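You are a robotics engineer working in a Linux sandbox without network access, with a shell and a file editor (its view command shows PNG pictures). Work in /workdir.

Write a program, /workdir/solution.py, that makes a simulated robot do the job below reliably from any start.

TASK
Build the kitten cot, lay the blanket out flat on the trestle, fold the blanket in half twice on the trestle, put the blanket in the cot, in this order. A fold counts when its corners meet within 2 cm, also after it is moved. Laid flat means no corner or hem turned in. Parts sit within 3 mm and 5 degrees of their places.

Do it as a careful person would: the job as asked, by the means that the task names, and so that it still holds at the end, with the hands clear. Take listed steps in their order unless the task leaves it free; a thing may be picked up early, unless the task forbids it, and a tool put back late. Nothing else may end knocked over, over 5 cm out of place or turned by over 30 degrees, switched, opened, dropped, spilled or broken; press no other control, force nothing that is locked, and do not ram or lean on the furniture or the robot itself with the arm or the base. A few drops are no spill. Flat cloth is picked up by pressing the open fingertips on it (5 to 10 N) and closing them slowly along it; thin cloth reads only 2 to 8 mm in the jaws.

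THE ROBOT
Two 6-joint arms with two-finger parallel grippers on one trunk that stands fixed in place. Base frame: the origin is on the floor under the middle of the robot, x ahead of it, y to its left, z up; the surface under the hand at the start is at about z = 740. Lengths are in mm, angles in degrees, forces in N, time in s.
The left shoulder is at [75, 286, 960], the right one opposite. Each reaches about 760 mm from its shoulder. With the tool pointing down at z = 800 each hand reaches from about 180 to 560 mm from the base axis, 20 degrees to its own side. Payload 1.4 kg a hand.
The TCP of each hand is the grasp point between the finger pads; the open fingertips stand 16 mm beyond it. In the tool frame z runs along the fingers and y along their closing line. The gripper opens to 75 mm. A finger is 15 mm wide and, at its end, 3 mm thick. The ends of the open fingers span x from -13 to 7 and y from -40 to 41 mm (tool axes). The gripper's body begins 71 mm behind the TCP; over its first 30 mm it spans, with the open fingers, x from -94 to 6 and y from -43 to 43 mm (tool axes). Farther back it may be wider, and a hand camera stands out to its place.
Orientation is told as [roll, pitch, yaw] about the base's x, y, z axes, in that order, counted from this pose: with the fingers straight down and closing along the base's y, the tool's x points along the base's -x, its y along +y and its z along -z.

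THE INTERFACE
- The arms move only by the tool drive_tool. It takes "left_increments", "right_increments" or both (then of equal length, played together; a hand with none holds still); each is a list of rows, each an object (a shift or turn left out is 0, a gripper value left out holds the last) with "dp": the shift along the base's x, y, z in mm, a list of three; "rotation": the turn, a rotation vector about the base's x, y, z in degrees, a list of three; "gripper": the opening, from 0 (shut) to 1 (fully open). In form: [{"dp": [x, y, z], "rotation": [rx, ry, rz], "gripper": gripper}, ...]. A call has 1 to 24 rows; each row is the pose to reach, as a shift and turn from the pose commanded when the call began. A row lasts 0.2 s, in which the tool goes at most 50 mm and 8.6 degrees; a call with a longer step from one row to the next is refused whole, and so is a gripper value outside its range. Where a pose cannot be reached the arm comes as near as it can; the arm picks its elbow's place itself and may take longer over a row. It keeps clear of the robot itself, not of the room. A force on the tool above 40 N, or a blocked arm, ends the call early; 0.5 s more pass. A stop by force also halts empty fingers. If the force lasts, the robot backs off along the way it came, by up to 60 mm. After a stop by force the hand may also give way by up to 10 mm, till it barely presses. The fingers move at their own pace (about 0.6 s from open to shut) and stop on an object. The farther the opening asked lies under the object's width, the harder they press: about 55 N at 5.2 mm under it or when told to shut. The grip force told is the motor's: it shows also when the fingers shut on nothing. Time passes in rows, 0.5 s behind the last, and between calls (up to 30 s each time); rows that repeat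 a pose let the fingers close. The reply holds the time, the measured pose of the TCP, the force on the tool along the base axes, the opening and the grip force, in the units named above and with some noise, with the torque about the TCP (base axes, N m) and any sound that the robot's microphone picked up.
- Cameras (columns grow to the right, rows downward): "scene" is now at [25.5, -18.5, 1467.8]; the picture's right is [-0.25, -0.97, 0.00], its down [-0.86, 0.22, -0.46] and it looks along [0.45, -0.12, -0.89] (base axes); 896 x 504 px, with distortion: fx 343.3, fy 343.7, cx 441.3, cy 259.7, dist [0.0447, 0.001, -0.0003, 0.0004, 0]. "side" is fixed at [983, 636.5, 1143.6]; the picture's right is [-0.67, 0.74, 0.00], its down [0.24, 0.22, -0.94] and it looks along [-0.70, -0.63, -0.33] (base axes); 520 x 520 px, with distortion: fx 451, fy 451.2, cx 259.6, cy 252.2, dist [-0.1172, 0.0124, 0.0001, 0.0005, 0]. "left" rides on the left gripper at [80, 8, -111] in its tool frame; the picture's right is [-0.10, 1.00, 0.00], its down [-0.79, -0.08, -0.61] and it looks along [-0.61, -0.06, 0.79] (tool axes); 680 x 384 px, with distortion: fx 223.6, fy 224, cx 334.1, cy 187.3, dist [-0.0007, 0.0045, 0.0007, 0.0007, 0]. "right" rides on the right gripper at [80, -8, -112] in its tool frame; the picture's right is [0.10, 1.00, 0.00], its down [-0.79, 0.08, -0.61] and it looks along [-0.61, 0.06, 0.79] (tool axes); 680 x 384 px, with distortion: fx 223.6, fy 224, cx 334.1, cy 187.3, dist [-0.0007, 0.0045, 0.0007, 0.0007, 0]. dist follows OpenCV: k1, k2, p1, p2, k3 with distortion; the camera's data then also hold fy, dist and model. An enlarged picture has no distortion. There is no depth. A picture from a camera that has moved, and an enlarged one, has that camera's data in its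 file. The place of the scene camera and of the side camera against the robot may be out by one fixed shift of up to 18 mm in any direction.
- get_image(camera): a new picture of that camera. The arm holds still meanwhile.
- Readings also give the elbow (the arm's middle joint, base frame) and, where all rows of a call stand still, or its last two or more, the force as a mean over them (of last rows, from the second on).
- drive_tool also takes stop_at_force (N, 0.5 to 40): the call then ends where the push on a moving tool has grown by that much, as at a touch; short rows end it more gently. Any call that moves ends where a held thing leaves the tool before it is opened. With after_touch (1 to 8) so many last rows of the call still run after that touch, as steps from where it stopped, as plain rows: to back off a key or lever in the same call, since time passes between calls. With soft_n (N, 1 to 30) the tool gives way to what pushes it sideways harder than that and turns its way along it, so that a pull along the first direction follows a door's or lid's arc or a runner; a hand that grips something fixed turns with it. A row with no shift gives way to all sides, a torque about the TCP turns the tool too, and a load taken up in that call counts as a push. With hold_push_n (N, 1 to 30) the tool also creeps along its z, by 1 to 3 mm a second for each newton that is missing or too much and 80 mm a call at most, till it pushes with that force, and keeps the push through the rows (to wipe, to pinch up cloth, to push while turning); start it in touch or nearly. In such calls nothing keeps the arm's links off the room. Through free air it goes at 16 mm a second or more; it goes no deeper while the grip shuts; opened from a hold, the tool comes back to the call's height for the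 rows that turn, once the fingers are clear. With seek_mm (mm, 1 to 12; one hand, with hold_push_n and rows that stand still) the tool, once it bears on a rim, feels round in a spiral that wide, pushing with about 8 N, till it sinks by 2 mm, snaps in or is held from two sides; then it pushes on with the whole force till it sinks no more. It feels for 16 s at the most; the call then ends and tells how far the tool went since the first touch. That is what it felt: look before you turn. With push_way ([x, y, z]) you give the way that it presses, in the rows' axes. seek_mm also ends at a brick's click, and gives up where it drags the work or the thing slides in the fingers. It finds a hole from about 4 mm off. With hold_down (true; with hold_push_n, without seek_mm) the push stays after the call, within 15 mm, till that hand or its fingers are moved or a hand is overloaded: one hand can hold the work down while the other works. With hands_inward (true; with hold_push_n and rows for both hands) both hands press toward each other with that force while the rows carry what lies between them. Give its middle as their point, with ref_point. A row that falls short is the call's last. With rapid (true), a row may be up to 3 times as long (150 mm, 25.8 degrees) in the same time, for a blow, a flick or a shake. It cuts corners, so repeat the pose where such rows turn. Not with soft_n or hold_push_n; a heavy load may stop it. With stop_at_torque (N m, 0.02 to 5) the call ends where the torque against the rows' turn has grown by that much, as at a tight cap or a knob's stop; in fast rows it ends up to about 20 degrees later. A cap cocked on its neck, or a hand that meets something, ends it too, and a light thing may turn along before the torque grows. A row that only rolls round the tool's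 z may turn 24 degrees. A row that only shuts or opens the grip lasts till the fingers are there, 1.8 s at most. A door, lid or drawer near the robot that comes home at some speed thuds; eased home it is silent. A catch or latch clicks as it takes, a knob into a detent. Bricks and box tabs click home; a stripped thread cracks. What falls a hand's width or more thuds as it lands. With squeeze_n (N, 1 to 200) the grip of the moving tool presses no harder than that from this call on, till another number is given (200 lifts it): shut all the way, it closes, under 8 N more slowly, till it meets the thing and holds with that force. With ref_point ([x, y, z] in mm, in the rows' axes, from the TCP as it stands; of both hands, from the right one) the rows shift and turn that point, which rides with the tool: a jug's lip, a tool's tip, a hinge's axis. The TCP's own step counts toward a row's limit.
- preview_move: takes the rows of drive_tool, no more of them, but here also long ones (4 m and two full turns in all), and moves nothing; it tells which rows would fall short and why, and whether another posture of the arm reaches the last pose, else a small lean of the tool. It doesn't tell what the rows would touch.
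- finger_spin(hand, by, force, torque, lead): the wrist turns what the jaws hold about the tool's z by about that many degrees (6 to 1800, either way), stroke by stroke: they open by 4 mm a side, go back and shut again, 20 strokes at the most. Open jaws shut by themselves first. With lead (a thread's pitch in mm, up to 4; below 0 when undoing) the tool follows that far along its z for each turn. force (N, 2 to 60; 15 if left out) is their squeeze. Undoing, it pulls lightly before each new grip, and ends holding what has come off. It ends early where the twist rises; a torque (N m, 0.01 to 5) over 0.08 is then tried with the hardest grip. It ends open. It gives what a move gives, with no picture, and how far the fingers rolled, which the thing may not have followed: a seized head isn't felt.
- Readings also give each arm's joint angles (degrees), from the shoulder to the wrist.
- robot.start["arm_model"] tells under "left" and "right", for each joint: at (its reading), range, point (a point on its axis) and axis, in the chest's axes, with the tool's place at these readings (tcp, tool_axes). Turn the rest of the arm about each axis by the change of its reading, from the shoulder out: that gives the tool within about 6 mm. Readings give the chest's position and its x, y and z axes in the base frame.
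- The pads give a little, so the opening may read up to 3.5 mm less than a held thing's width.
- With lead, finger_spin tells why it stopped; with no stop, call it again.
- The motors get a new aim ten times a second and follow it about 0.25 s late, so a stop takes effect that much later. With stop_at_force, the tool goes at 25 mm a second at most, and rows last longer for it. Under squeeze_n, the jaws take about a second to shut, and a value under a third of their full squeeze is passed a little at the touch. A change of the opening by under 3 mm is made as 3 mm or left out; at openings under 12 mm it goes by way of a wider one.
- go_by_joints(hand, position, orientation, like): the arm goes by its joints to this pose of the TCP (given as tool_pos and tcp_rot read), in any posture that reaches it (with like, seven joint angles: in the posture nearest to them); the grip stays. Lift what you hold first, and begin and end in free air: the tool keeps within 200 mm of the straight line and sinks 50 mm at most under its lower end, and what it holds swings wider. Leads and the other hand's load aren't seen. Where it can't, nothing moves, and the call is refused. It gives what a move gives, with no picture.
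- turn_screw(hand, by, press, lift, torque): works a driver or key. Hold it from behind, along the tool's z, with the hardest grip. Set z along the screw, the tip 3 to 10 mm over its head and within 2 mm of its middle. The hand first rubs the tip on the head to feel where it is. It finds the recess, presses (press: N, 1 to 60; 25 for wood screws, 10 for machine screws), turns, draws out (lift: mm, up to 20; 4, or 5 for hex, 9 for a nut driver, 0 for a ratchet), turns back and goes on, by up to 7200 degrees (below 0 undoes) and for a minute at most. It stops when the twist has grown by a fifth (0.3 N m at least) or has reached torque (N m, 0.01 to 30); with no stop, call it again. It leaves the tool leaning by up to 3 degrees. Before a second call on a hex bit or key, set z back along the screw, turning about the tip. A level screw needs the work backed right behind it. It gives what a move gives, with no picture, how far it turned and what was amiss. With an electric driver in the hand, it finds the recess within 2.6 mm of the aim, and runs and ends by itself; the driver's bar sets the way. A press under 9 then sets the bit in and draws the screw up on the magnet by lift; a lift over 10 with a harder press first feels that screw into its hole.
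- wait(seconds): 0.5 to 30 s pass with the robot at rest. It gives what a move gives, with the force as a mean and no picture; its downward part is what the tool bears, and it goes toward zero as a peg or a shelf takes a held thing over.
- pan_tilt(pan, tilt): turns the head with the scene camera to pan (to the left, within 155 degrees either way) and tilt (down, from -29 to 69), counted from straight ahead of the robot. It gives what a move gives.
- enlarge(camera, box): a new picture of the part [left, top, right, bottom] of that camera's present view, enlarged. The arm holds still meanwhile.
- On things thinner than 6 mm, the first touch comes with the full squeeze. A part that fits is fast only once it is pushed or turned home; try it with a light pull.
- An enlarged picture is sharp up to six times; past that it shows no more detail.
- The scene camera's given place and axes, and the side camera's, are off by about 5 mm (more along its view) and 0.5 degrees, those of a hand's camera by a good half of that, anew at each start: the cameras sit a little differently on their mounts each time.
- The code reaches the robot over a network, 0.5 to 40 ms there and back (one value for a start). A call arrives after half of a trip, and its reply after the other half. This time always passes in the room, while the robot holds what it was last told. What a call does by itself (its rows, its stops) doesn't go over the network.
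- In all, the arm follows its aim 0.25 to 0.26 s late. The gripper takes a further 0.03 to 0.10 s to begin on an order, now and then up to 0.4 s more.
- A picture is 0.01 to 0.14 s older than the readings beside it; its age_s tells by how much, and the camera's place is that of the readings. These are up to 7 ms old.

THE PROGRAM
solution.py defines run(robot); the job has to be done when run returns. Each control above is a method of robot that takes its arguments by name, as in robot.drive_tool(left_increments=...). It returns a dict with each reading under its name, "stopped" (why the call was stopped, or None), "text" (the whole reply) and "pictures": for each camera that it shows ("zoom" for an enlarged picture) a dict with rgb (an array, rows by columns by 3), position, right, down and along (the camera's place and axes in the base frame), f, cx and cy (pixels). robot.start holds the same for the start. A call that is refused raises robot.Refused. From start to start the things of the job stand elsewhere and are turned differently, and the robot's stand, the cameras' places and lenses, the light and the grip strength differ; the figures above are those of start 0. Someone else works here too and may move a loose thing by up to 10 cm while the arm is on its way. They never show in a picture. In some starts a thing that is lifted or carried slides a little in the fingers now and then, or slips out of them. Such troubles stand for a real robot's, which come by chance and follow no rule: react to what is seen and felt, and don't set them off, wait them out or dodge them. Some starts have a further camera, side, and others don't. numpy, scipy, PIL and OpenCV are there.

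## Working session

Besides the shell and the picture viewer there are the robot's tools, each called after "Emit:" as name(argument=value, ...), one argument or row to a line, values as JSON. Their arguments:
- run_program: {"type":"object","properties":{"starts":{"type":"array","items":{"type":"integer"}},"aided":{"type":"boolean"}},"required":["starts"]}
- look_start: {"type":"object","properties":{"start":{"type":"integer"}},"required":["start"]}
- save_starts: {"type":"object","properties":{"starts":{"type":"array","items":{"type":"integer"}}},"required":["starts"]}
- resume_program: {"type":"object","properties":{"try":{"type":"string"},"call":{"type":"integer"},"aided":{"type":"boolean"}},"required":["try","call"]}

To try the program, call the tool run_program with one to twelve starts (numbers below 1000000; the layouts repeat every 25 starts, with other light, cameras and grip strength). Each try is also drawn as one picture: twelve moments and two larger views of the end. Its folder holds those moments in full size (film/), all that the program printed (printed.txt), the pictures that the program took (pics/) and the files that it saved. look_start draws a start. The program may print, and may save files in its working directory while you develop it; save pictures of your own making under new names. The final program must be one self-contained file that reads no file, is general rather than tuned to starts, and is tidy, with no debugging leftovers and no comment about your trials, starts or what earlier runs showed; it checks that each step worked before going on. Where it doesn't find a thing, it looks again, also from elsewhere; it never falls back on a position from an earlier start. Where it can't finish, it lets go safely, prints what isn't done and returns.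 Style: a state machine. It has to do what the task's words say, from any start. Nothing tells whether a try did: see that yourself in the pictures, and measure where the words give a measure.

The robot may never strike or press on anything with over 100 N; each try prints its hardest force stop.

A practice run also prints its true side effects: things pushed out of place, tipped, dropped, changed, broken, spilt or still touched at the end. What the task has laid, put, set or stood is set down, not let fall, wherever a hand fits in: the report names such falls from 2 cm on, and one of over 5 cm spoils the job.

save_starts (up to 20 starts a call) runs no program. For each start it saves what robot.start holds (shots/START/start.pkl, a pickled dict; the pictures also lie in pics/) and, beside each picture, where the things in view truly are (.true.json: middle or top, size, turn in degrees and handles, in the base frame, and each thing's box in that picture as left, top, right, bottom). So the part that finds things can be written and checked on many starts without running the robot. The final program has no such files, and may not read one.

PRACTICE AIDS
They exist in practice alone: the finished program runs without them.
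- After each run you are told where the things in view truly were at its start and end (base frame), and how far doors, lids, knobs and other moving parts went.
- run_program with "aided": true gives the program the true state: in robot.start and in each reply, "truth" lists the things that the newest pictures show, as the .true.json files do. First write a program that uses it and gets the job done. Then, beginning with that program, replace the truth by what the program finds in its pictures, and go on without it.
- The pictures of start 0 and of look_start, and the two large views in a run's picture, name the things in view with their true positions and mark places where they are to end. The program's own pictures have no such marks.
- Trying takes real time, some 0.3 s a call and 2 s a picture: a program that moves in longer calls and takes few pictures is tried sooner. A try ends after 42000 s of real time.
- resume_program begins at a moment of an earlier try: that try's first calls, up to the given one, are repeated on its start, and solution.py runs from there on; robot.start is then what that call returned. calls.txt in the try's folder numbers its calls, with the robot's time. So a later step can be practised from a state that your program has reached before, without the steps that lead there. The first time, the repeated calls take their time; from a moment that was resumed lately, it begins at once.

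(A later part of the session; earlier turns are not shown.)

```bash
cd /workdir && cat src/d_rig.py src/f_reach.py
```

```text
# ---------------------------------------------------------------- the robot

class Trouble(Exception):
    """A step did not work out."""


class Stopped(Trouble):
    """The robot ended a move early."""


class Unseen(Trouble):
    """A thing was not found in the pictures."""


class Calibration:
    """How an arm's readings differ from where it is: a shift, and a zero and a gain for each joint."""

    SPREAD = np.r_[12, 12, 6, 0.5, 0.5, 0.5, 3, 3, 3, np.full(6, 0.008)]
    MIDDLE = np.array([0, 30, 90, 40, 0, 0])

    def __init__(self, hand, values=np.zeros(15)):
        self.hand, self.values = hand, values

    def _error(self, joints):
        return self.values[3:9] + self.values[9:] * (joints - self.MIDDLE)

    def joints(self, told):
        joints = solve_arm(self.hand, shift(self.values[:3]) @ told)[0]
        return joints + self._error(joints)

    def told(self, joints):
        return shift(-self.values[:3]) @ tool_pose(self.hand, joints - self._error(joints))


class Rig:
    """Moves the arms to absolute poses and takes pictures, both corrected by what it has measured."""

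    ROW_MM, ROW_DEGREES, ROWS = 46.0, 7.8, 24
    STIFFNESS = np.array([80.0, 80.0, 80.0, 10.0, 10.0, 10.0]) * 1000

    def __init__(self, robot):
        self.robot = robot
        self.reading = robot.start
        self.calibration = {hand: Calibration(hand) for hand in HANDS}
        self.bias = unbiased(HANDS)
        self.command = {hand: self.told(hand) for hand in HANDS}
        self.sent, self.goal, self.queue = dict(self.command), dict(self.command), []
        self.opening = {hand: self.gap(hand) for hand in HANDS}
        self.load = {hand: () for hand in HANDS}
        self.gains, self.correction = np.ones(3), np.eye(4)
        self.view = Picture(robot.start["pictures"]["scene"])
        self.hand_views = {hand: Picture(robot.start["pictures"][hand], correction=inverse(self.told(hand)))
                           for hand in HANDS}

    def told(self, hand):
        rotation = Rotation.from_euler("xyz", self.reading[hand + "_tcp_rot"], True).as_matrix()
        return frame(rotation @ DOWN, self.reading[hand + "_tool_pos"])

    def solve(self, hand, poses):
        joints, slack = solve_arm(hand, poses)
        return joints, np.minimum(slack, solve_arm(hand, self.calibration[hand].told(joints))[1])

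    def joints(self, hand):
        return self.calibration[hand].joints(self.told(hand))

    def pose(self, hand):
        return tool_pose(hand, self.joints(hand))

    def gap(self, hand):
        return self.reading[hand + "_finger_gap"]

    def posture(self, hand):
        return solve_arm(hand, self.goal[hand])[0]

    def balls(self, hand):
        return arm_balls(hand, self.posture(hand), self.opening[hand], self.load[hand])

    def lean(self, hand, force):
        """The added bias with which the soft joints push with a force at the fingertips."""
        tips = tip(tool_pose(hand, self.posture(hand) + np.r_[np.zeros((1, 6)), 0.1 * np.eye(6)]))
        return np.degrees((tips[1:] - tips[0]) / np.radians(0.1) @ force / self.STIFFNESS)

    def play(self, paths, grips=None, pace=1.0, bias=None, rows=1, more=False, **options):
        """Plays joint paths of equal length together, easing in and out.

        grips gives a hand's opening, or its openings spread over the move; bias the joint angles
        by which the command is to lie past the path's end. With more, the move goes out with the next one.
        """
        bias = {hand: (bias or {}).get(hand, self.bias[hand]) for hand in paths}
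        motor, effort = {}, 1e-6
        for hand, path in paths.items():
            aims = solve_arm(hand, self.calibration[hand].told(path))[0]
            first = solve_arm(hand, self.command[hand])[0] - aims[0]
            motor[hand] = np.clip(aims + np.linspace(first, bias[hand], len(path)), *MOTOR_RANGE[hand].T)
            poses = tool_pose(hand, motor[hand])
            turns = Rotation.from_matrix(poses[1:, :3, :3] @ poses[:-1, :3, :3].swapaxes(1, 2)).magnitude()
            effort = np.maximum.reduce([effort + 0 * turns, np.degrees(turns) / self.ROW_DEGREES,
                                        norm(np.diff(poses[:, :3, 3], axis=0)) / self.ROW_MM / pace,
                                        np.abs(np.diff(motor[hand], axis=0)).max(1) / 12.0])
        spent = np.r_[0, np.cumsum(effort)]
        rows = max(rows, int(np.ceil(spent[-1] + min(2.0, 1.5 * np.sqrt(spent[-1])))))
        speeds = np.minimum(np.minimum(np.arange(1, rows + 1), np.arange(rows, 0, -1)), 3)
        while spent[-1] * speeds.max() / speeds.sum() > 1:
            speeds = np.insert(speeds, len(speeds) // 2, speeds.max())
        marks = spent[-1] * np.cumsum(speeds) / speeds.sum()
        rows = [{} for _ in marks]
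        for hand, path in paths.items():
            track = tool_pose(hand, np.stack([np.interp(marks, spent, q) for q in motor[hand].T], 1))
            grip = np.ravel((grips or {}).get(hand, self.opening[hand]))
            openings = np.interp(np.linspace(0, 1, len(marks) + 1)[1:], np.linspace(0, 1, len(grip)), grip)
            for row, pose, opening in zip(rows, track, openings):
                row[hand] = pose, opening
            self.command[hand], self.opening[hand] = rows[-1][hand]
            self.goal[hand], self.bias[hand] = tool_pose(hand, path[-1]), bias[hand]
        self.queue += rows
        while self.queue and not more:
            self._send(options)

    def _send(self, options):
        rows, self.queue = self.queue[:self.ROWS], self.queue[self.ROWS:]
        hands = [hand for hand in HANDS if any(hand in row for row in rows)]
        increments = {}
        for hand in hands:
            start, step = self.sent[hand], {"dp": [0, 0, 0]}
            for row in rows:
                if hand in row:
                    pose, opening = row[hand]
                    step = {"dp": (pose[:3, 3] - start[:3, 3]).round(3).tolist(),
                            "rotation": turn_vector(pose[:3, :3] @ start[:3, :3].T).round(3).tolist(),
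                            "gripper": float(np.clip(opening / 75.0, 0, 1))}
                    self.sent[hand] = pose
                increments.setdefault(hand + "_increments", []).append(step)
        try:
            self.reading = self.robot.drive_tool(**increments, **options)
            stop = self.reading["stopped"]
        except self.robot.Refused as refusal:
            stop = "a move was refused: %s" % refusal
        short = "out of reach" in self.reading["text"] and re.search(r"\b%d\b" % len(rows), self.reading["text"].split("can:")[1].split("(")[0])
        if stop or short:
            self.queue = []
            for hand in HANDS:
                self.stand(hand)
            raise Stopped(stop or "a pose was out of reach")

    def stand(self, hand):
        """Commands a hand to where it is, so that its command is known again after a stop."""
        pose, reading = self.told(hand), self.reading
        with contextlib.suppress(self.robot.Refused):
            self.reading = self.robot.go_by_joints(hand=hand, position=reading[hand + "_tool_pos"],
                                                   orientation=reading[hand + "_tcp_rot"], like=reading[hand + "_joint angles"])
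        trace("stand", hand, self.reading is not reading, apart(pose, self.told(hand)))
        self.sent[hand] = self.command[hand] = pose
        self.goal[hand], self.bias[hand] = tool_pose(hand, self.calibration[hand].joints(pose)), np.zeros(6)
        self.opening[hand] = self.gap(hand) * (self.reading[hand + "_grasp_force"] < 10)

    def move(self, goals, grips=None, **options):
        """Moves hands in straight lines, each to a pose or through equally many poses."""
        self.play({hand: solve_arm(hand, dense([self.goal[hand], *np.reshape(goal, (-1, 4, 4))]))[0]
                   for hand, goal in goals.items()}, grips, **options)

    def stay(self, hands, grips=None, **options):
        self.move({hand: self.goal[hand] for hand in hands}, grips, **options)

    def sag(self, hands, share=1.0):
        """The bias that takes out what leaves the hands off their goals."""
        return {hand: np.clip(self.bias[hand] + share * (self.posture(hand) - self.joints(hand)),
                              -MOST_BIAS, MOST_BIAS) for hand in hands}

    def settle(self, hands, tolerance=2.0, rounds=3):
        probes = np.array([(0, 0, 16), (60, 0, 0), (0, 60, 0)])
        for _ in range(rounds):
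            off = [hand for hand in hands
                   if norm(apply(self.goal[hand], probes) - apply(self.pose(hand), probes)).max() > tolerance]
            if off:
                self.stay(off, bias=self.sag(off))

    def detours(self, hand, start, end):
        """Pairs of postures to pass on the way: the straight way first, then ever wider ones."""
        rng, thirds, ends = np.random.default_rng(0), np.linspace(start, end, 4)[1:3], tool_pose(hand, np.array([start, end]))
        yield thirds
        for attempt in range(1, 300):
            lift = np.array([0, -1, -0.3, 0, 0, 0]) * min(attempt, 4) * 6
            stray = (rng.normal(size=6) + 0.5 * rng.normal(size=(2, 6))) * min(max(attempt - 4, 0) ** 0.7 * 2, 40)
            stops = np.clip(thirds + lift + stray, *(MOTOR_RANGE[hand] + (6, -6)).T)
            yield stops
            aside = shift(rng.normal((0, 0, 40), min(30 + 2 * attempt, 110), (2, 3)))
            joints, slack = self.solve(hand, aside @ ends @ shift(-50 * EZ))
            yield np.where(slack[:, None] > 5, joints, stops)

    def route(self, hand, end, boxes, opening, margin):
        """A clear joint path to a posture; None if there is none."""
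        start, other = self.posture(hand), self.balls(OTHER[hand])

        def room(path):
            balls = arm_balls(hand, path, opening, self.load[hand])
            return np.minimum(clearance(balls, boxes), between(balls, other) - 14)

        shares = np.linspace(0, 1, 49)
        ends = np.minimum(room(np.array([start, end])) - 2, margin)
        needed = np.interp(shares, [0, 0.25, 0.75, 1], [ends[0], margin, margin, ends[1]])
        if between(arm_balls(hand, end, opening), other) < -15:
            return None
        for stops in self.detours(hand, start, end):
            path = np.stack([np.interp(shares, np.linspace(0, 1, 4), q) for q in np.r_[[start], stops, [end]].T], 1)
            wrists = arm_points(hand, path)[0][:, 3] - ARM_BASE[hand]
            ahead = wrists[:, 0] * np.cos(np.radians(path[:, 0])) + wrists[:, 1] * np.sin(np.radians(path[:, 0]))
            if ahead.min() > min(80, ahead[0] - 1, ahead[-1] - 1) and (room(path) >= needed).all():
                return path
        return None if margin < 15 else self.route(hand, end, boxes, opening, margin / 2)

    def travel(self, goals, boxes, grips=None, **options):
        """Takes hands through free air to poses, together where their ways are clear of each other."""
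        openings = {**self.opening, **(grips or {})}
        paths = {hand: self.route(hand, solve_arm(hand, pose)[0], boxes, openings[hand], 26) for hand, pose in goals.items()}
        paths = {hand: path for hand, path in paths.items() if path is not None}
        if not paths:
            raise Trouble("no clear way for the arm")
        if len(paths) == 2:
            gaps = between(*(arm_balls(hand, paths[hand], 75, self.load[hand]) for hand in HANDS))
            if gaps.min() < min(35, gaps[0] - 2, gaps[-1] - 2):
                paths.popitem()
        self.play(paths, grips, bias=unbiased(hand for hand in paths if not len(self.load[hand])), **options)
        if len(paths) < len(goals):
            self.travel({hand: pose for hand, pose in goals.items() if hand not in paths}, boxes, grips, **options)

    def look(self):
        self.view = Picture(self.robot.get_image(camera="scene")["pictures"]["scene"], self.gains, self.correction)
        return self.view

    def close_up(self, points, margin=4, camera="scene"):
        view, gains, correction = self.view, self.gains, self.correction
        if camera in HANDS:
            view, gains, correction = self.hand_views[camera], 1.0, self.pose(camera) @ inverse(self.told(camera))
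            points = apply(inverse(self.pose(camera)), points)
        pixels = view.pixels(points)
        low = np.clip(pixels.min(0) - margin, 0, view.size - 20)
        high = np.clip(pixels.max(0) + margin, low + 20, view.size)
        reply = self.robot.enlarge(camera=camera, box=[int(v) for v in np.r_[low, high]])
        return Picture(reply["pictures"]["zoom"], gains, correction)


def unbiased(hands):
    return {hand: np.zeros(6) for hand in hands}


def dense(poses, steps=8):
    """Tool poses between the given ones, with the fingertips going in straight lines."""
    ends = np.asarray(poses) @ shift(TIP)
    between_them = [blend(a, b, (i + 1) / steps) for a, b in zip(ends, ends[1:]) for i in range(steps)]
    return np.array([ends[0]] + between_them) @ shift(-TIP)


# ---------------------------------------------------------------- choosing the hand's attitude along a path

def attitudes(twists, sways, nods):
    """Turns of the tool about the vertical, about its closing line and across that line."""
    angles = block(twists, sways, nods)
    return angles, Rotation.from_euler("ZXY", angles[:, [0, 2, 1]], True).as_matrix() @ DOWN


def pinching(nod):
    return attitudes(np.arange(-50, 51, 10), np.arange(-55, 56, 5), (nod - 4, nod, nod + 4))


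FREE = attitudes(np.arange(-90, 91, 15), *[(-110, -95, -80, -65, -50, -36, -24, -12, 0, 12, 24, 36, 50, 65, 80, 95, 110)] * 2)


class Station:
    """A point on a fingertip path.

    closing is the heading of the jaws' closing line and nod how far the fingers should point that way;
    care weighs leaving that attitude: by twisting, by swaying about the closing line and by nodding.
    Where the point can't be reached, it may give by so many mm toward the middle of the arm's range.
    shown are points that the arm should not hide from the head camera; drop is how far it must be free to sink.
    """

    def __init__(self, point, closing, nod=0.0, care=(0.2, 0.2, 0.2), choices=FREE, opening=0.0, margin=12.0,
                 back=0.0, give=240, shown=None, sway=0.0, drop=0.0):
        self.point, self.closing, self.nod, self.care = np.asarray(point, float), closing, nod, care
        self.choices, self.opening, self.margin, self.back, self.give = choices, opening, margin, back, give
        self.shown, self.sway, self.drop = shown, sway, drop

    def options(self, rig, hand, boxes, flip):
        """The postures that may serve, and their costs; flip turns the hand by half a turn."""
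        angles, turns = self.choices
        turns = turn(EZ, self.closing - 90) @ turns
        easier = unit(at_height(ARM_BASE[hand] + 300 * EX, min(self.point[2], 1100)) - self.point)
        for give in range(0, self.give + 1, 15):
            poses = frame(turns @ turn(EZ, 180 * flip), self.point + give * easier - turns @ (TIP + self.back * EY))
            joints, slack = rig.solve(hand, poses)
            costs = (((angles - (0, self.sway, self.nod)) * self.care / 20) ** 2).sum(1) + (np.maximum(14 - slack, 0) / 8) ** 2
            order = np.argsort(costs)
            order = order[slack[order] > 4][:600]
            joints, poses, costs = joints[order], poses[order], costs[order] + give / 3
            balls = arm_balls(hand, joints, self.opening)
            room = np.minimum.reduce([clearance(balls, boxes), clearance(arm_balls(hand, joints, fingers=False), TABLE_TOP),
                                      3 * (apply(poses, [(-96, 0, -45)])[:, 0, 2] - TABLE_Z - 10)]) - self.margin
            if self.drop:
                room = np.minimum(room, clearance((balls[0] - self.drop * EZ, balls[1]), boxes))
            if (room > 0).any():
                break
        if self.shown is not None:
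            costs += np.clip(25 - sight(rig.view.eye, self.shown, balls), 0, 50).sum(1) / 12
        return joints[room > 0], (costs + (np.maximum(20 - room, 0) / 14) ** 2)[room > 0]


def arm_gap(hand, joints, others):
    return between(arm_balls(hand, joints, 50), arm_balls(OTHER[hand], others, 50))


def jostling(gaps):
    return (np.maximum(60 - gaps, 0) / 20) ** 2 + (np.maximum(38 - gaps, 0) / 3) ** 2


def best_path(hand, options, start, others):
    """The best postures among the options of a row of stations, and their cost; others are the other arm's postures."""
    layers, totals, before = [], np.zeros(1), None if start is None else start[None]
    for index, (joints, costs) in enumerate(options):
        if not len(joints):
            return np.inf, None
        if others is not None:
            costs = costs + jostling(arm_gap(hand, joints, others[index]))
        joints, costs = joints[np.argsort(costs)[:250]], np.sort(costs)[:250]
        steps = np.zeros((1, len(joints))) if before is None else (((joints - before[:, None]) / 50) ** 2).sum(-1)
        layers.append((joints, np.argmin(totals[:, None] + steps, 0)))
        totals, before = (totals[:, None] + steps).min(0) + costs, joints
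    path, best = [], np.argmin(totals)
    for joints, back in reversed(layers):
        path.insert(0, joints[best])
        best = back[best]
    return totals.min(), np.array(path)


def plan_paths(rig, stations, boxes, flips=None, crowded=False):
    """Paths for one hand or for two that keep clear of each other: (cost, {hand: poses}, {hand: flip}).

    With flips given, the hands already hold something and go on from where they are.
    With crowded, a hand that has no stations can't make way.
    """
    options = {hand: {flip: [station.options(rig, hand, boxes, flip) for station in row]
                      for flip in ([flips[hand]] if flips else (0, 1))} for hand, row in stations.items()}
    still = {OTHER[hand]: np.tile(rig.posture(OTHER[hand]), (len(row), 1)) for hand, row in stations.items() if crowded}

    def plan(hand, others):
        return min((best_path(hand, row, rig.posture(hand) if flips else None, others) + (flip,)
                    for flip, row in options[hand].items()), key=lambda found: found[0])

    def in_turn(hands):
        costs, postures, chosen = {}, dict(still), {}
        for hand in hands:
            costs[hand], postures[hand], chosen[hand] = plan(hand, postures.get(OTHER[hand]))
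            if postures[hand] is None:
                return np.inf, {}, {}, np.inf
        paths, gap = {hand: tool_pose(hand, joints) for hand, joints in postures.items()}, np.inf
        if len(paths) == 2:
            gap = arm_gap("left", *(solve_arm(hand, dense(paths[hand], 4))[0] for hand in HANDS)).min()
        cost = sum(costs.values()) + jostling(gap) if gap > 20 else np.inf
        return cost, {hand: paths[hand] for hand in stations}, chosen, gap

    best = in_turn(stations)
    if len(stations) == 2 and best[3] < 70:
        best = min(in_turn(HANDS * 2), in_turn(HANDS[::-1] * 2), key=lambda found: found[0])
    return best[:3]
```

```bash
cd /workdir && cat src/e_survey.py
```

```text
# ---------------------------------------------------------------- finding the things

HAND_MARKS = np.array([(0, 38, 0), (0, -38, 0), (86, 0, -120)], float)
STANDING = ((0.01, 0.01, 5), (20, 20, 0.05))
RESTS = [np.array(q, float) for q in ((135, 35, 55, 80, 0, 0), (-15, 5, 80, 75, 0, 0), (100, -12, 95, 80, 0, 0))]


def rest_pose(hand, which=0):
    return tool_pose(hand, RESTS[which] * (SIDE[hand], 1, 1, 1, 1, 1))


def colour_masks(picture):
    red, blue = tints(picture.rgb)
    light = cv2.GaussianBlur(picture.rgb[..., 1], (0, 0), 0.8)
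    green = (red < -0.11) & (blue > -0.42) & (blue < -0.04)
    level = np.median(light[green]) if green.any() else 100.0
    return {"green": green, "lawn": (red < 0) & (blue < -0.45),
            "wood": (red > 0.13) & (red < 0.5) & (blue < -0.3),
            "cloth": (red > 0.17) & (blue > -0.14) & (red + blue > 0.17),
            "white": (np.abs(red - 0.02) < 0.11) & (blue > -0.26) & (light > min(1.05 * level, 150))}


def largest(mask, share=1.0):
    """The largest patch of a mask, with those that have a given share of its size."""
    labels = ndimage.label(mask)[0]
    sizes = np.bincount(labels.ravel(), mask.ravel())
    return (sizes >= max(share * sizes.max(), 1))[labels]


def opened(mask, size):
    return cv2.morphologyEx(mask.view(np.uint8), cv2.MORPH_OPEN, np.ones((size, size), np.uint8)).view(bool)


class Outline:
    """The blanket's silhouette, laid onto the trestle: points 2 mm apart, counter-clockwise."""

    def __init__(self, picture, on_table, needed=True, level=TABLE_Z + 4):
        self.picture, self.points = picture, np.zeros((0, 3))
        mask = opened(colour_masks(picture)["cloth"], 3).view(np.uint8)
        mask = cv2.morphologyEx(mask, cv2.MORPH_CLOSE, np.ones((3, 3), np.uint8))
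        rims = [picture.on_level(rim[:, 0], level) for rim in
                cv2.findContours(mask, cv2.RETR_EXTERNAL, cv2.CHAIN_APPROX_NONE)[0] if len(rim) > 60]
        rims = [rim for rim in rims if on_table(rim).mean() > 0.5 and abs(enclosed(rim)) > 8000]
        if rims:
            rim = max(rims, key=lambda rim: abs(enclosed(rim)))
            rim = ndimage.gaussian_filter1d(rim if enclosed(rim) > 0 else rim[::-1], 1.5, axis=0, mode="wrap")
            rim = np.r_[rim, rim[:1]]
            run = np.r_[0, np.cumsum(norm(np.diff(rim, axis=0)))]
            self.points = np.stack([np.interp(np.arange(0, run[-1] - 1, 2.0), run, c) for c in rim.T], 1)
            self.area = enclosed(self.points)
            self.outward = np.cross(unit(np.roll(self.points, -3, 0) - np.roll(self.points, 3, 0)), EZ)
        elif needed:
            raise Unseen("the blanket is not in sight")

    def tips(self):
        """The points where the outline sticks out, the most corner-like first."""
        points, tips = self.points, []
        bend = turning(points, 12)
        for index in np.flatnonzero((bend == ndimage.maximum_filter1d(bend, 21, mode="wrap")) & (bend > 35)):
            near = (index + np.arange(-4, 5)) % len(points)
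            tips.append(Tip(points, near[np.argmax(turning(points, 4)[near])]))
        return sorted(tips, key=lambda tip: -tip.score)

    def follow(self, old, part, guess):
        """The slide, near a guess, that lays a part of an older outline onto this one where it borders on the trestle."""
        bare = sample(colour_masks(self.picture)["green"].astype(np.float32), self.picture.pixels(self.points + 6 * self.outward)) > 0.5
        for reach in (60, 40, 25, 15, 8, 4, 3, 3):
            points, outward = apply(guess, old.points[part]), old.outward[part] @ guess[:3, :3].T
            offsets, middle = self.points - points[:, None], points.mean(0)
            faces = bare & (np.abs(np.cross(offsets, outward[:, None])[..., 2]) < 1.3) & (outward @ self.outward.T > 0.85)
            misses = np.where(faces, (offsets * outward[:, None]).sum(-1), 1e6)
            misses = misses[np.arange(len(points)), np.abs(misses).argmin(1)]
            slopes = np.c_[outward[:, :2], np.radians(np.cross(points - middle, outward)[:, 2])]
            weighted = slopes.T / (1 + (misses / reach) ** 2) ** 2
            x, y, angle = np.linalg.solve(weighted @ slopes + np.eye(3), weighted @ misses)
            guess = shift(middle + (x, y, 0)) @ frame(turn(EZ, angle)) @ shift(-middle) @ guess
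        trace("follow", apply(guess, old.points[part].mean(0)) - old.points[part].mean(0), heading(guess[:3, 0]), np.linalg.eigvalsh(weighted @ slopes))
        if np.linalg.eigvalsh(weighted @ slopes)[0] < 4:
            raise Unseen("too little of the blanket's hem is in sight")
        return guess

    def hem(self, corner, goal):
        """For what share of 30 cm a hem can be followed from a corner toward a point, on the trestle or on other layers."""
        along, runs = unit(at_height(goal - corner, 0)), np.arange(30, 330, 5)
        red = np.log(cv2.GaussianBlur(self.picture.rgb[..., 0], (0, 0), 1.2) + 5)
        strip = sample(red, self.picture.pixels(corner + runs[:, None, None] * along + np.arange(-122, 123)[:, None] * np.cross(EZ, along)))
        steps = ndimage.maximum_filter1d(np.clip(np.abs(strip[:, 4:] - strip[:, :-4]) / 0.03 - 1, 0, 1), 7, 1)
        slants, bows = block(np.arange(-80, 81, 2), np.arange(-80, 81, 8), [0]).T[:2, :, None]
        return steps[np.arange(len(runs)), (120 + runs / 330 * (slants + bows * (1 - runs / 330))).astype(int)].mean(1).max()


class Tip:
    """A point of an outline, with the two edges that meet there and how much it looks like a true corner."""

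    def __init__(self, points, index):
        self.index, self.point = index, points[index]
        arms = [points[(index + way * np.arange(2, 16)) % len(points)] for way in (1, -1)]
        self.edges = unit([arm[-4:].mean(0) - arm[:4].mean(0) for arm in arms])
        self.inward = heading(self.edges.sum(0))
        self.angle = np.degrees(np.arccos(self.edges[0] @ self.edges[1]))
        self.bow = max(np.abs(np.cross(edge, arm - arm.mean(0))[:, 2]).max() for edge, arm in zip(self.edges, arms))
        self.score = np.exp(-((self.angle - 88) / 22) ** 2 - (self.bow / 1.5) ** 2)


def turning(points, span):
    """By how many degrees a closed line turns left over a span of points on either side."""
    before, after = points - np.roll(points, span, 0), np.roll(points, -span, 0) - points
    return np.degrees(np.arctan2(np.cross(before, after)[:, 2], (before * after).sum(1)))


def enclosed(points):
    return np.cross(points, np.roll(points, -1, 0))[:, 2].sum() / 2


class Scene:
    """Where the things of the job are, as far as they have been seen."""

    def __init__(self, rig):
        self.rig = rig
        self.table = self.table_size = self.cot = self.leaflet = self.rack = self.heap = None
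        self.boards, self.seated, self.sightings = {}, [], {hand: [] for hand in HANDS}

    def boxes(self, *left_out):
        items = [(pose, np.concatenate(BOARDS[name])) for name, pose in self.boards.items() if name not in left_out]
        if self.cot is not None and "cot" not in left_out:
            items += [(self.cot, part) for part in COT_BOXES]
        if self.heap is not None and "blanket" not in left_out:
            items.append(self.heap)
        if self.rack is not None and "rack" not in left_out:
            items.append((self.rack, RACK))
        if self.leaflet is not None and "leaflet" not in left_out:
            items.append((self.leaflet @ frame(turn(EX, -26.6)), block((-210, 210), (0, 110), (0, 297))))
        return BODY + Boxes(items + ([] if "table" in left_out else TABLE_TOP.items))

    def room(self, points, **moved):
        """How far points on the trestle are from the things that stand on it, some of which may be thought of as moved."""
        things = ((moved.get(name, getattr(self, name)), part) for name, part in (("cot", COT_RIM), ("rack", RACK), ("leaflet", LEAFLET[0])))
        return Boxes((pose, np.r_[part - 500 * EZ, part + 500 * EZ]) for pose, part in things if pose is not None).distance(points)

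    def rest(self, hands=HANDS, which=0):
        self.rig.travel({hand: rest_pose(hand, which) for hand in hands}, self.boxes())

    def step_aside(self, hands, points):
        """Moves arms as little as it takes for the head camera to see the points."""
        rig, goals = self.rig, {}
        for hand in hands:
            if sight(rig.view.eye, points, rig.balls(hand)).min() > 12:
                continue
            now = rig.posture(hand)
            joints = np.array([(SIDE[hand] * swing, *bends, 0, np.clip(now[5] + SIDE[hand] * swing - now[0], -100, 100))
                               for swing in range(-40, 146, 5)
                               for bends in ((-12, 110, 70), (10, 95, 65), (35, 60, 70), (60, 30, 60))], float)
            balls = arm_balls(hand, joints)
            costs = (np.abs(joints - now).max(1) + 6 * np.maximum(15 - sight(rig.view.eye, points, balls).min(1), 0)
                     + 1e3 * (np.minimum(clearance(balls, self.boxes()), between(balls, rig.balls(OTHER[hand]))) < 35))
            goals[hand] = tool_pose(hand, joints[np.argmin(costs)])
        if goals:
            rig.travel(goals, self.boxes())

    def make_way(self, hand, poses):
        """Takes the other arm out of the way of a hand that is to go to these poses."""
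        rig = self.rig
        balls = arm_balls(hand, solve_arm(hand, np.asarray(poses))[0], load=rig.load[hand])
        for which in (2, 0):
            if between(balls, rig.balls(OTHER[hand])).min() < 80:
                self.rest([OTHER[hand]], which)

    def close_up(self, subjects, points, camera="scene"):
        """A close-up of some things, in which the robot and the other boards count as hidden."""
        rig = self.rig
        picture = rig.close_up(points, 8, camera)
        solids = [apply(pose, part * (1.02, 1.6, 1.03)) for name, pose in self.boards.items() if name not in subjects
                  for part in BOARDS[name]]
        for hand in HANDS:
            if "cot" in subjects and len(rig.load[hand]):
                solids.append(apply(rig.pose(hand), rig.load[hand][:, None, :3] + block(*[(-8, 8)] * 3)).reshape(-1, 3))
            picture.hidden |= shade(picture, arm_balls(hand, rig.joints(hand), rig.gap(hand)), 3 if hand == camera else 9)
        picture.hidden |= fill(picture, solids + ([] if camera in HANDS else [BEAM + 3 * EX]))
        return picture

    def view_from(self, hand, name, pose):
        """Views of a board over the cot by a hand's camera, whose place is taken from the cot."""
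        solids = [apply(pose, part) for part in BOARDS[name]]
        picture = self.close_up([name], np.concatenate([apply(self.cot, COT_RIM), *solids]), hand)
        seen, support = fit_shape([(picture, wooden(picture), COT)], self.cot, (25, 8), (1, 6), solids, 1.0)
        trace("view", support, (inverse(self.cot) @ seen)[:3, 3], turn_vector((inverse(self.cot) @ seen)[:3, :3]))
        if support < 0.5:
            return []
        picture.pose = self.cot @ inverse(seen) @ picture.pose
        face = [part[part[:, 1] * apply(inverse(pose), picture.eye)[1] > 0] for part in BOARDS[name]]
        return [(picture, looks(picture), parts) for parts in (face, BOARDS[name])]

    def see_board(self, name, guess, loose, lookout=None):
        """The pose of a board near a guess, or None; a second view may come from the lookout hand."""
        picture = self.close_up([name], apply(guess, np.concatenate(BOARDS[name])))
        picture.hidden |= fill(picture, [apply(pose, solid) for pose, solid in ((self.rack, RACK), (self.leaflet, LEAFLET[0]))
                                         if pose is not None])
        views = [(picture, colourless(picture), BOARDS[name])] + (self.view_from(lookout, name, guess) if lookout else [])
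        sides = [apply(self.cot, part) for part in COT_BOXES[1:]]
        for picture, _, _ in views:
            picture.hidden |= fill(picture, [side for side in sides if apply(inverse(guess), side)[:, 2].max() > 0
                                             and guess[2, 3] < TABLE_Z + POST_TOP + 25])
        pose, support = fit_shape(views, guess, (24, 6), loose, swelling=1.0)
        trace("board", name, support, (inverse(guess) @ pose)[:3, 3], turn_vector((inverse(guess) @ pose)[:3, :3]), board=name, pose=inverse(self.cot) @ pose, show=(picture, BOARDS[name], pose))
        return pose if support > (0.7 if len(views) > 1 else 0.55) else None

    def balance_colours(self):
        """Scales the colours so that the robot's own grey beam has none."""
        view = self.rig.view
        pixels = view.pixels(block(np.linspace(60, 135, 12), np.linspace(-200, 200, 40), [900]))
        colour = np.median(sample(cv2.blur(view.rgb, (5, 5)), pixels[view.shows(pixels, 3)]), 0)
        if np.isfinite(colour).all():
            self.rig.gains = self.rig.gains * np.clip(colour[1] / colour, 0.8, 1.25)

    def find_table(self, view):
        top = largest(opened(colour_masks(view)["green"], 5), 0.06)
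        if top.sum() < 0.04 * top.size:
            return False
        rim = np.concatenate(cv2.findContours(top.view(np.uint8), cv2.RETR_EXTERNAL, cv2.CHAIN_APPROX_NONE)[0])
        centre, size, angle = cv2.minAreaRect(view.on_level(rim[:, 0], TABLE_Z)[:, :2].astype(np.float32))
        angle += 90 * (size[0] > size[1])
        angle += 180 * (toward(angle)[:2] @ centre < 0)
        self.table, self.table_size = frame(turn(EZ, angle), at_height(centre, TABLE_Z)), np.sort(size)
        return True

    def face_table(self):
        """Turns the head to the trestle, where it then stays."""
        rig = self.rig
        for pan in (None, 0, 50, -50):
            if pan is not None:
                rig.reading = rig.robot.pan_tilt(pan=pan, tilt=55)
            if self.find_table(rig.look()):
                ahead = unit(at_height(self.table[:3, 3], 0)) + self.table[:3, 0]
                rig.reading = rig.robot.pan_tilt(pan=float(heading(ahead)) - 4, tilt=55)
                if self.find_table(rig.look()):
                    return
        raise Unseen("the trestle is not in sight")

    def places(self, step, inset):
        x, y = self.table_size / 2 - inset
        return apply(self.table, block(np.arange(-x, x, step), np.arange(-y, y, step), [0]))

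    def evidence(self, colour, against, hidden=()):
        """+1 where the head camera shows a colour, -1 where it shows one that speaks against it, else 0."""
        view = self.rig.view
        masks = colour_masks(view)
        unseen = fill(view, [BEAM, *hidden])
        for hand in HANDS:
            unseen |= shade(view, self.rig.balls(hand), 6)
            shoulder, elbow = arm_points(hand, self.rig.joints(hand))[0][:2]
            unseen |= shade(view, (np.linspace(shoulder, elbow, 8), np.full(8, 40)))
        return (masks[colour].astype(np.float32) - np.any([masks[name] for name in ("green", "lawn", *against)], 0)) * ~unseen

    def behind_leaflet(self):
        return [] if self.leaflet is None else [apply(self.leaflet, LEAFLET[0] * (1.04, 1.1, 1.03) + (0, -8, 0))]

    def expect_cot(self, pose):
        self.cot = pose
        self.boards.update({name: pose @ SEATS[name] for name in self.seated})

    def find_cot(self):
        """Measures the cot where it is expected, or else searches the trestle for it."""
        best = 0.5, None
        for guess in (self.cot, None):
            if guess is None:
                guess, _ = search_shape(self.rig.look(), COT, self.evidence("wood", () if self.seated else ("white", "cloth"), self.behind_leaflet()),
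                                        self.places(30, 120), np.arange(0, 180, 10))
                old = self.table[:3, 0] if self.cot is None else self.cot[:3, 1]
                guess = guess @ frame(turn(EZ, 180 * (guess[:3, 1] @ old < 0)))
            picture = self.close_up(("cot", *self.seated), apply(guess, np.concatenate(COT)))
            for reach in (30, 50):
                boards = [apply(guess @ SEATS[name], part * (1.02, 1.6, 1.03)) for name in self.seated for part in BOARDS[name]]
                guess, support = fit_shape([(picture, wooden(picture), COT)], guess, (reach, 10),
                                           (2, 20) if self.cot is None else STANDING, boards)
                trace("cot", guess[:3, 3], heading(guess[:3, 0]), support)
                best = max(best, (support, guess), key=lambda found: found[0])
                if support > 0.8:
                    return self.expect_cot(guess)
        if best[1] is None:
            raise Unseen("the cot is not in sight")
        self.expect_cot(best[1])

    def level_camera(self):
        """Corrects the head camera so that the cot stands level on the trestle."""
        rig = self.rig
        change = shift(rig.view.eye) @ frame(turn(np.degrees(np.cross(self.cot[:3, 2], EZ)))) @ shift(-rig.view.eye)
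        change = shift(0, 0, TABLE_Z - (change @ self.cot)[2, 3]) @ change
        rig.correction, rig.view.pose, self.cot = (change @ pose for pose in (rig.correction, rig.view.pose, self.cot))

    def find_leaflet(self):
        view = self.rig.view
        yaws = heading(self.table[:3, 0]) - 90 + np.arange(-48, 49, 8)
        pose, score = search_shape(view, LEAFLET, self.evidence("white", ["cloth"]), self.places(25, 130), yaws)
        if score > 0.4:
            pose, support = fit_shape([(view, colourless(view), LEAFLET)], pose, (40, 12), STANDING)
            trace("leaflet", pose[:3, 3], heading(pose[:3, 0]), score, support)
            self.leaflet = pose

    def find_rack(self, names):
        """Finds the rack by the boards that still stand in it."""
        parts = [apply(RACK_SLOT[name], part) for name in names for part in BOARDS[name]]
        hidden = [apply(pose, part) for name, pose in self.boards.items() if name not in names for part in BOARDS[name]]
        view = self.rig.view
        evidence = self.evidence("white", ["cloth"], hidden + self.behind_leaflet())
        evidence *= fill(view, [apply(self.table, block(*[(-s / 2 + 8, s / 2 - 8) for s in self.table_size], [0]))])
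        places = self.places(14, 60)
        near = cv2.dilate(opened(evidence > 0, 2).view(np.uint8), np.ones((31, 31), np.uint8))
        places = places[sample(near, view.pixels(places + 50 * EZ)) > 0]
        if not len(places):
            return False
        pose, score = search_shape(view, parts, evidence, places, np.arange(0, 360, 6))
        picture = self.rig.close_up(apply(pose, np.concatenate(parts)), 8)
        pose, support = fit_shape([(picture, colourless(picture), parts)], pose, (14, 5), ((0.2, 0.2, 4), (15, 15, 1)))
        trace("rack", pose[:3, 3], heading(pose[:3, 0]), score, support)
        if support > 0.55:
            self.rack = pose
            self.boards.update({name: pose @ RACK_SLOT[name] for name in names})
        return support > 0.55

    def seek_rack(self, names):
        for which in range(len(RESTS)):
            if which:
                self.rest(which=which)
                self.rig.look()
            if self.find_rack(names):
                return
        raise Unseen("the boards are not in sight")

    def find_empty_rack(self):
        """Measures the empty rack where it was last seen, or else searches around that place."""
        self.step_aside(HANDS, apply(self.rack, RACK))
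        for guess in (self.rack, None):
            if guess is None:
                places = self.places(14, 40)
                guess, _ = search_shape(self.rig.look(), EMPTY_RACK, self.evidence("wood", ("white", "cloth"), [apply(self.cot, np.concatenate(COT))]),
                                        places[norm(places - self.rack[:3, 3]) < 260], heading(self.rack[:3, 0]) + np.arange(-80, 81, 10))
            picture = self.close_up(["rack"], apply(guess, RACK * (1.4, 1.6, 1)))
            guess, support = fit_shape([(picture, wooden(picture), EMPTY_RACK)], guess, (24, 8), STANDING)
            trace("empty rack", guess[:3, 3], heading(guess[:3, 0]), support)
            if support > 0.45:
                self.rack = guess
                return
        raise Unseen("the rack is not in sight")

    def see_hand(self, hand, reach):
        """The pose of a hand as the head camera sees it, or None."""
        rig = self.rig
        pose = rig.pose(hand)
        parts, rest = gripper_shape(hand, rig.gap(hand))
        picture = rig.close_up(apply(pose, np.concatenate(parts)), 16)
        pose, support = fit_shape([(picture, dark_grey(picture), parts)], pose, (reach,), (3, 8),
                                  [apply(pose, part) for part in rest])
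        pose, support = fit_shape([(picture, dark_grey(picture), parts)], pose, (reach / 2, 5), (3, 8),
                                  [apply(pose, part) for part in rest])
        trace("hand", hand, pose[:3, 3] - rig.pose(hand)[:3, 3], support)
        return pose if support > 0.65 else None

    def showing_postures(self, hand, count):
        """Varied postures over the work in which the head camera sees the fingers and the hand's camera."""
        rig, eye, rng = self.rig, self.rig.view.eye, np.random.default_rng(count)
        spots = apply(self.table, rng.uniform((-330, -480, 60), (60, 420, 230), (40000, 3)))
        turns = Rotation.from_euler("xyz", rng.uniform(-1, 1, (len(spots), 3)) * (50, 60, 130), True).as_matrix()
        poses = frame(turns @ DOWN, spots)
        joints, slack = rig.solve(hand, poses)
        joints, poses = joints[slack > 12], poses[slack > 12]
        marks = apply(poses, HAND_MARKS)
        behind = eye + (marks - eye) * (eye[2] - TABLE_Z) / (eye[2] - marks[..., 2:])
        facing = np.einsum("nij,ni->nj", poses[:, :3, :3], unit(eye - poses[:, :3, 3]))
        centres, radii = arm_balls(hand, joints, fingers=False)
        joints = joints[self.on_table(behind, 40).all(1)
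                        & ((behind[..., 0] > 240) | (np.abs(behind[..., 1]) > 620)).all(1)
                        & (facing[:, 2] > -0.75) & (np.abs(facing[:, 1]) < 0.75)
                        & (sight(eye, behind, (centres[:, :-2], radii[:-2])).min(1) > 22)
                        & (sight(eye, behind, rig.balls(OTHER[hand])).min(1) > 30)
                        & (clearance(arm_balls(hand, joints), self.boxes()) > 40)]
        spread = np.c_[joints[:, 3:] * (1, 1, 0.5), tool_pose(hand, joints)[:, :3, 3] / 3]
        chosen = [np.argmin(norm(spread - spread.mean(0)))]
        while len(chosen) < count:
            nearest = np.min([norm(spread - spread[i]) for i in chosen], 0)
            chosen.append(np.argsort(nearest)[int(0.97 * len(nearest))])
        trace("postures", hand, len(joints))
        tour = [rig.joints(hand)]
        while chosen:
            tour.append(joints[chosen.pop(int(np.argmin(np.abs(joints[chosen] - tour[-1]).max(1))))])
        return tour[1:]

    def check_hand(self, hand, reach=14):
        """Adds a sighting of a hand, if there is one to be had, and refits its arm's calibration."""
        rig, seen = self.rig, self.see_hand(hand, reach)
        if seen is None:
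            return
        marks = apply(seen, HAND_MARKS)
        self.sightings[hand].append((rig.told(hand), marks))
        told, marks = map(np.array, zip(*self.sightings[hand]))
        rays = unit(marks - rig.view.eye)

        def misses(values):
            error = apply(tool_pose(hand, Calibration(hand, values).joints(told)), HAND_MARKS) - marks - 3.0 * rays
            error -= 0.7 * rays * (error * rays).sum(-1, keepdims=True)
            return np.r_[np.ravel(error / (1 + (error / 3) ** 2) ** 0.25) / 1.5, values / Calibration.SPREAD]

        fit = optimize.least_squares(misses, rig.calibration[hand].values, x_scale=Calibration.SPREAD)
        trace("calibration", hand, len(told), fit.x[:9], fit.cost)
        aim = rig.calibration[hand].told(rig.posture(hand))
        rig.calibration[hand] = Calibration(hand, fit.x)
        rig.goal[hand] = tool_pose(hand, rig.calibration[hand].joints(aim))

    def calibrate(self):
        """Shows each hand to the head camera in several postures."""
        rig = self.rig
        for hand in HANDS:
            for count in (7, 10):
                if len(self.sightings[hand]) < 5:
                    for posture in self.showing_postures(hand, count):
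                        rig.travel({hand: tool_pose(hand, posture)}, self.boxes(), {hand: 75}, more=True)
                        rig.stay([hand])
                        self.check_hand(hand, 40 if len(self.sightings[hand]) < 3 else 20)
            if len(self.sightings[hand]) < 4:
                raise Trouble("the %s hand was not seen well enough" % hand)
            self.rest([hand], 2)

    def find_blanket(self):
        """The blanket's outline, from a close-up of where it was or else from a search of the trestle."""
        rig = self.rig
        for search in (self.heap is None, True):
            if search:
                around = Outline(rig.look(), self.on_table).points
            else:
                around = apply(self.heap[0], self.heap[1] * (1, 1, 0))
            picture = rig.close_up(around, 14)
            outline = Outline(picture, self.on_table, search)
            if len(outline.points) and picture.shows(picture.pixels(outline.points), 3).all():
                break
        self.expect_blanket(outline.points)
        return outline

    def expect_blanket(self, points):
        centre, size, angle = cv2.minAreaRect(np.asarray(points)[:, :2].astype(np.float32))
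        self.heap = (frame(turn(EZ, angle), at_height(centre, TABLE_Z)),
                     block(*[(-s / 2, s / 2) for s in size], (0, 75)))

    def on_table(self, points, inset=0.0):
        return (np.abs(apply(inverse(self.table), points)[..., :2]) < self.table_size / 2 - inset).all(-1)

    def survey(self):
        self.balance_colours()
        self.rest()
        self.face_table()
        self.find_cot()
        self.level_camera()
        self.find_table(self.rig.view)
        self.find_leaflet()
        self.find_blanket()
        self.seek_rack(list(BOARDS))
        self.rest(which=2)
        self.calibrate()
```

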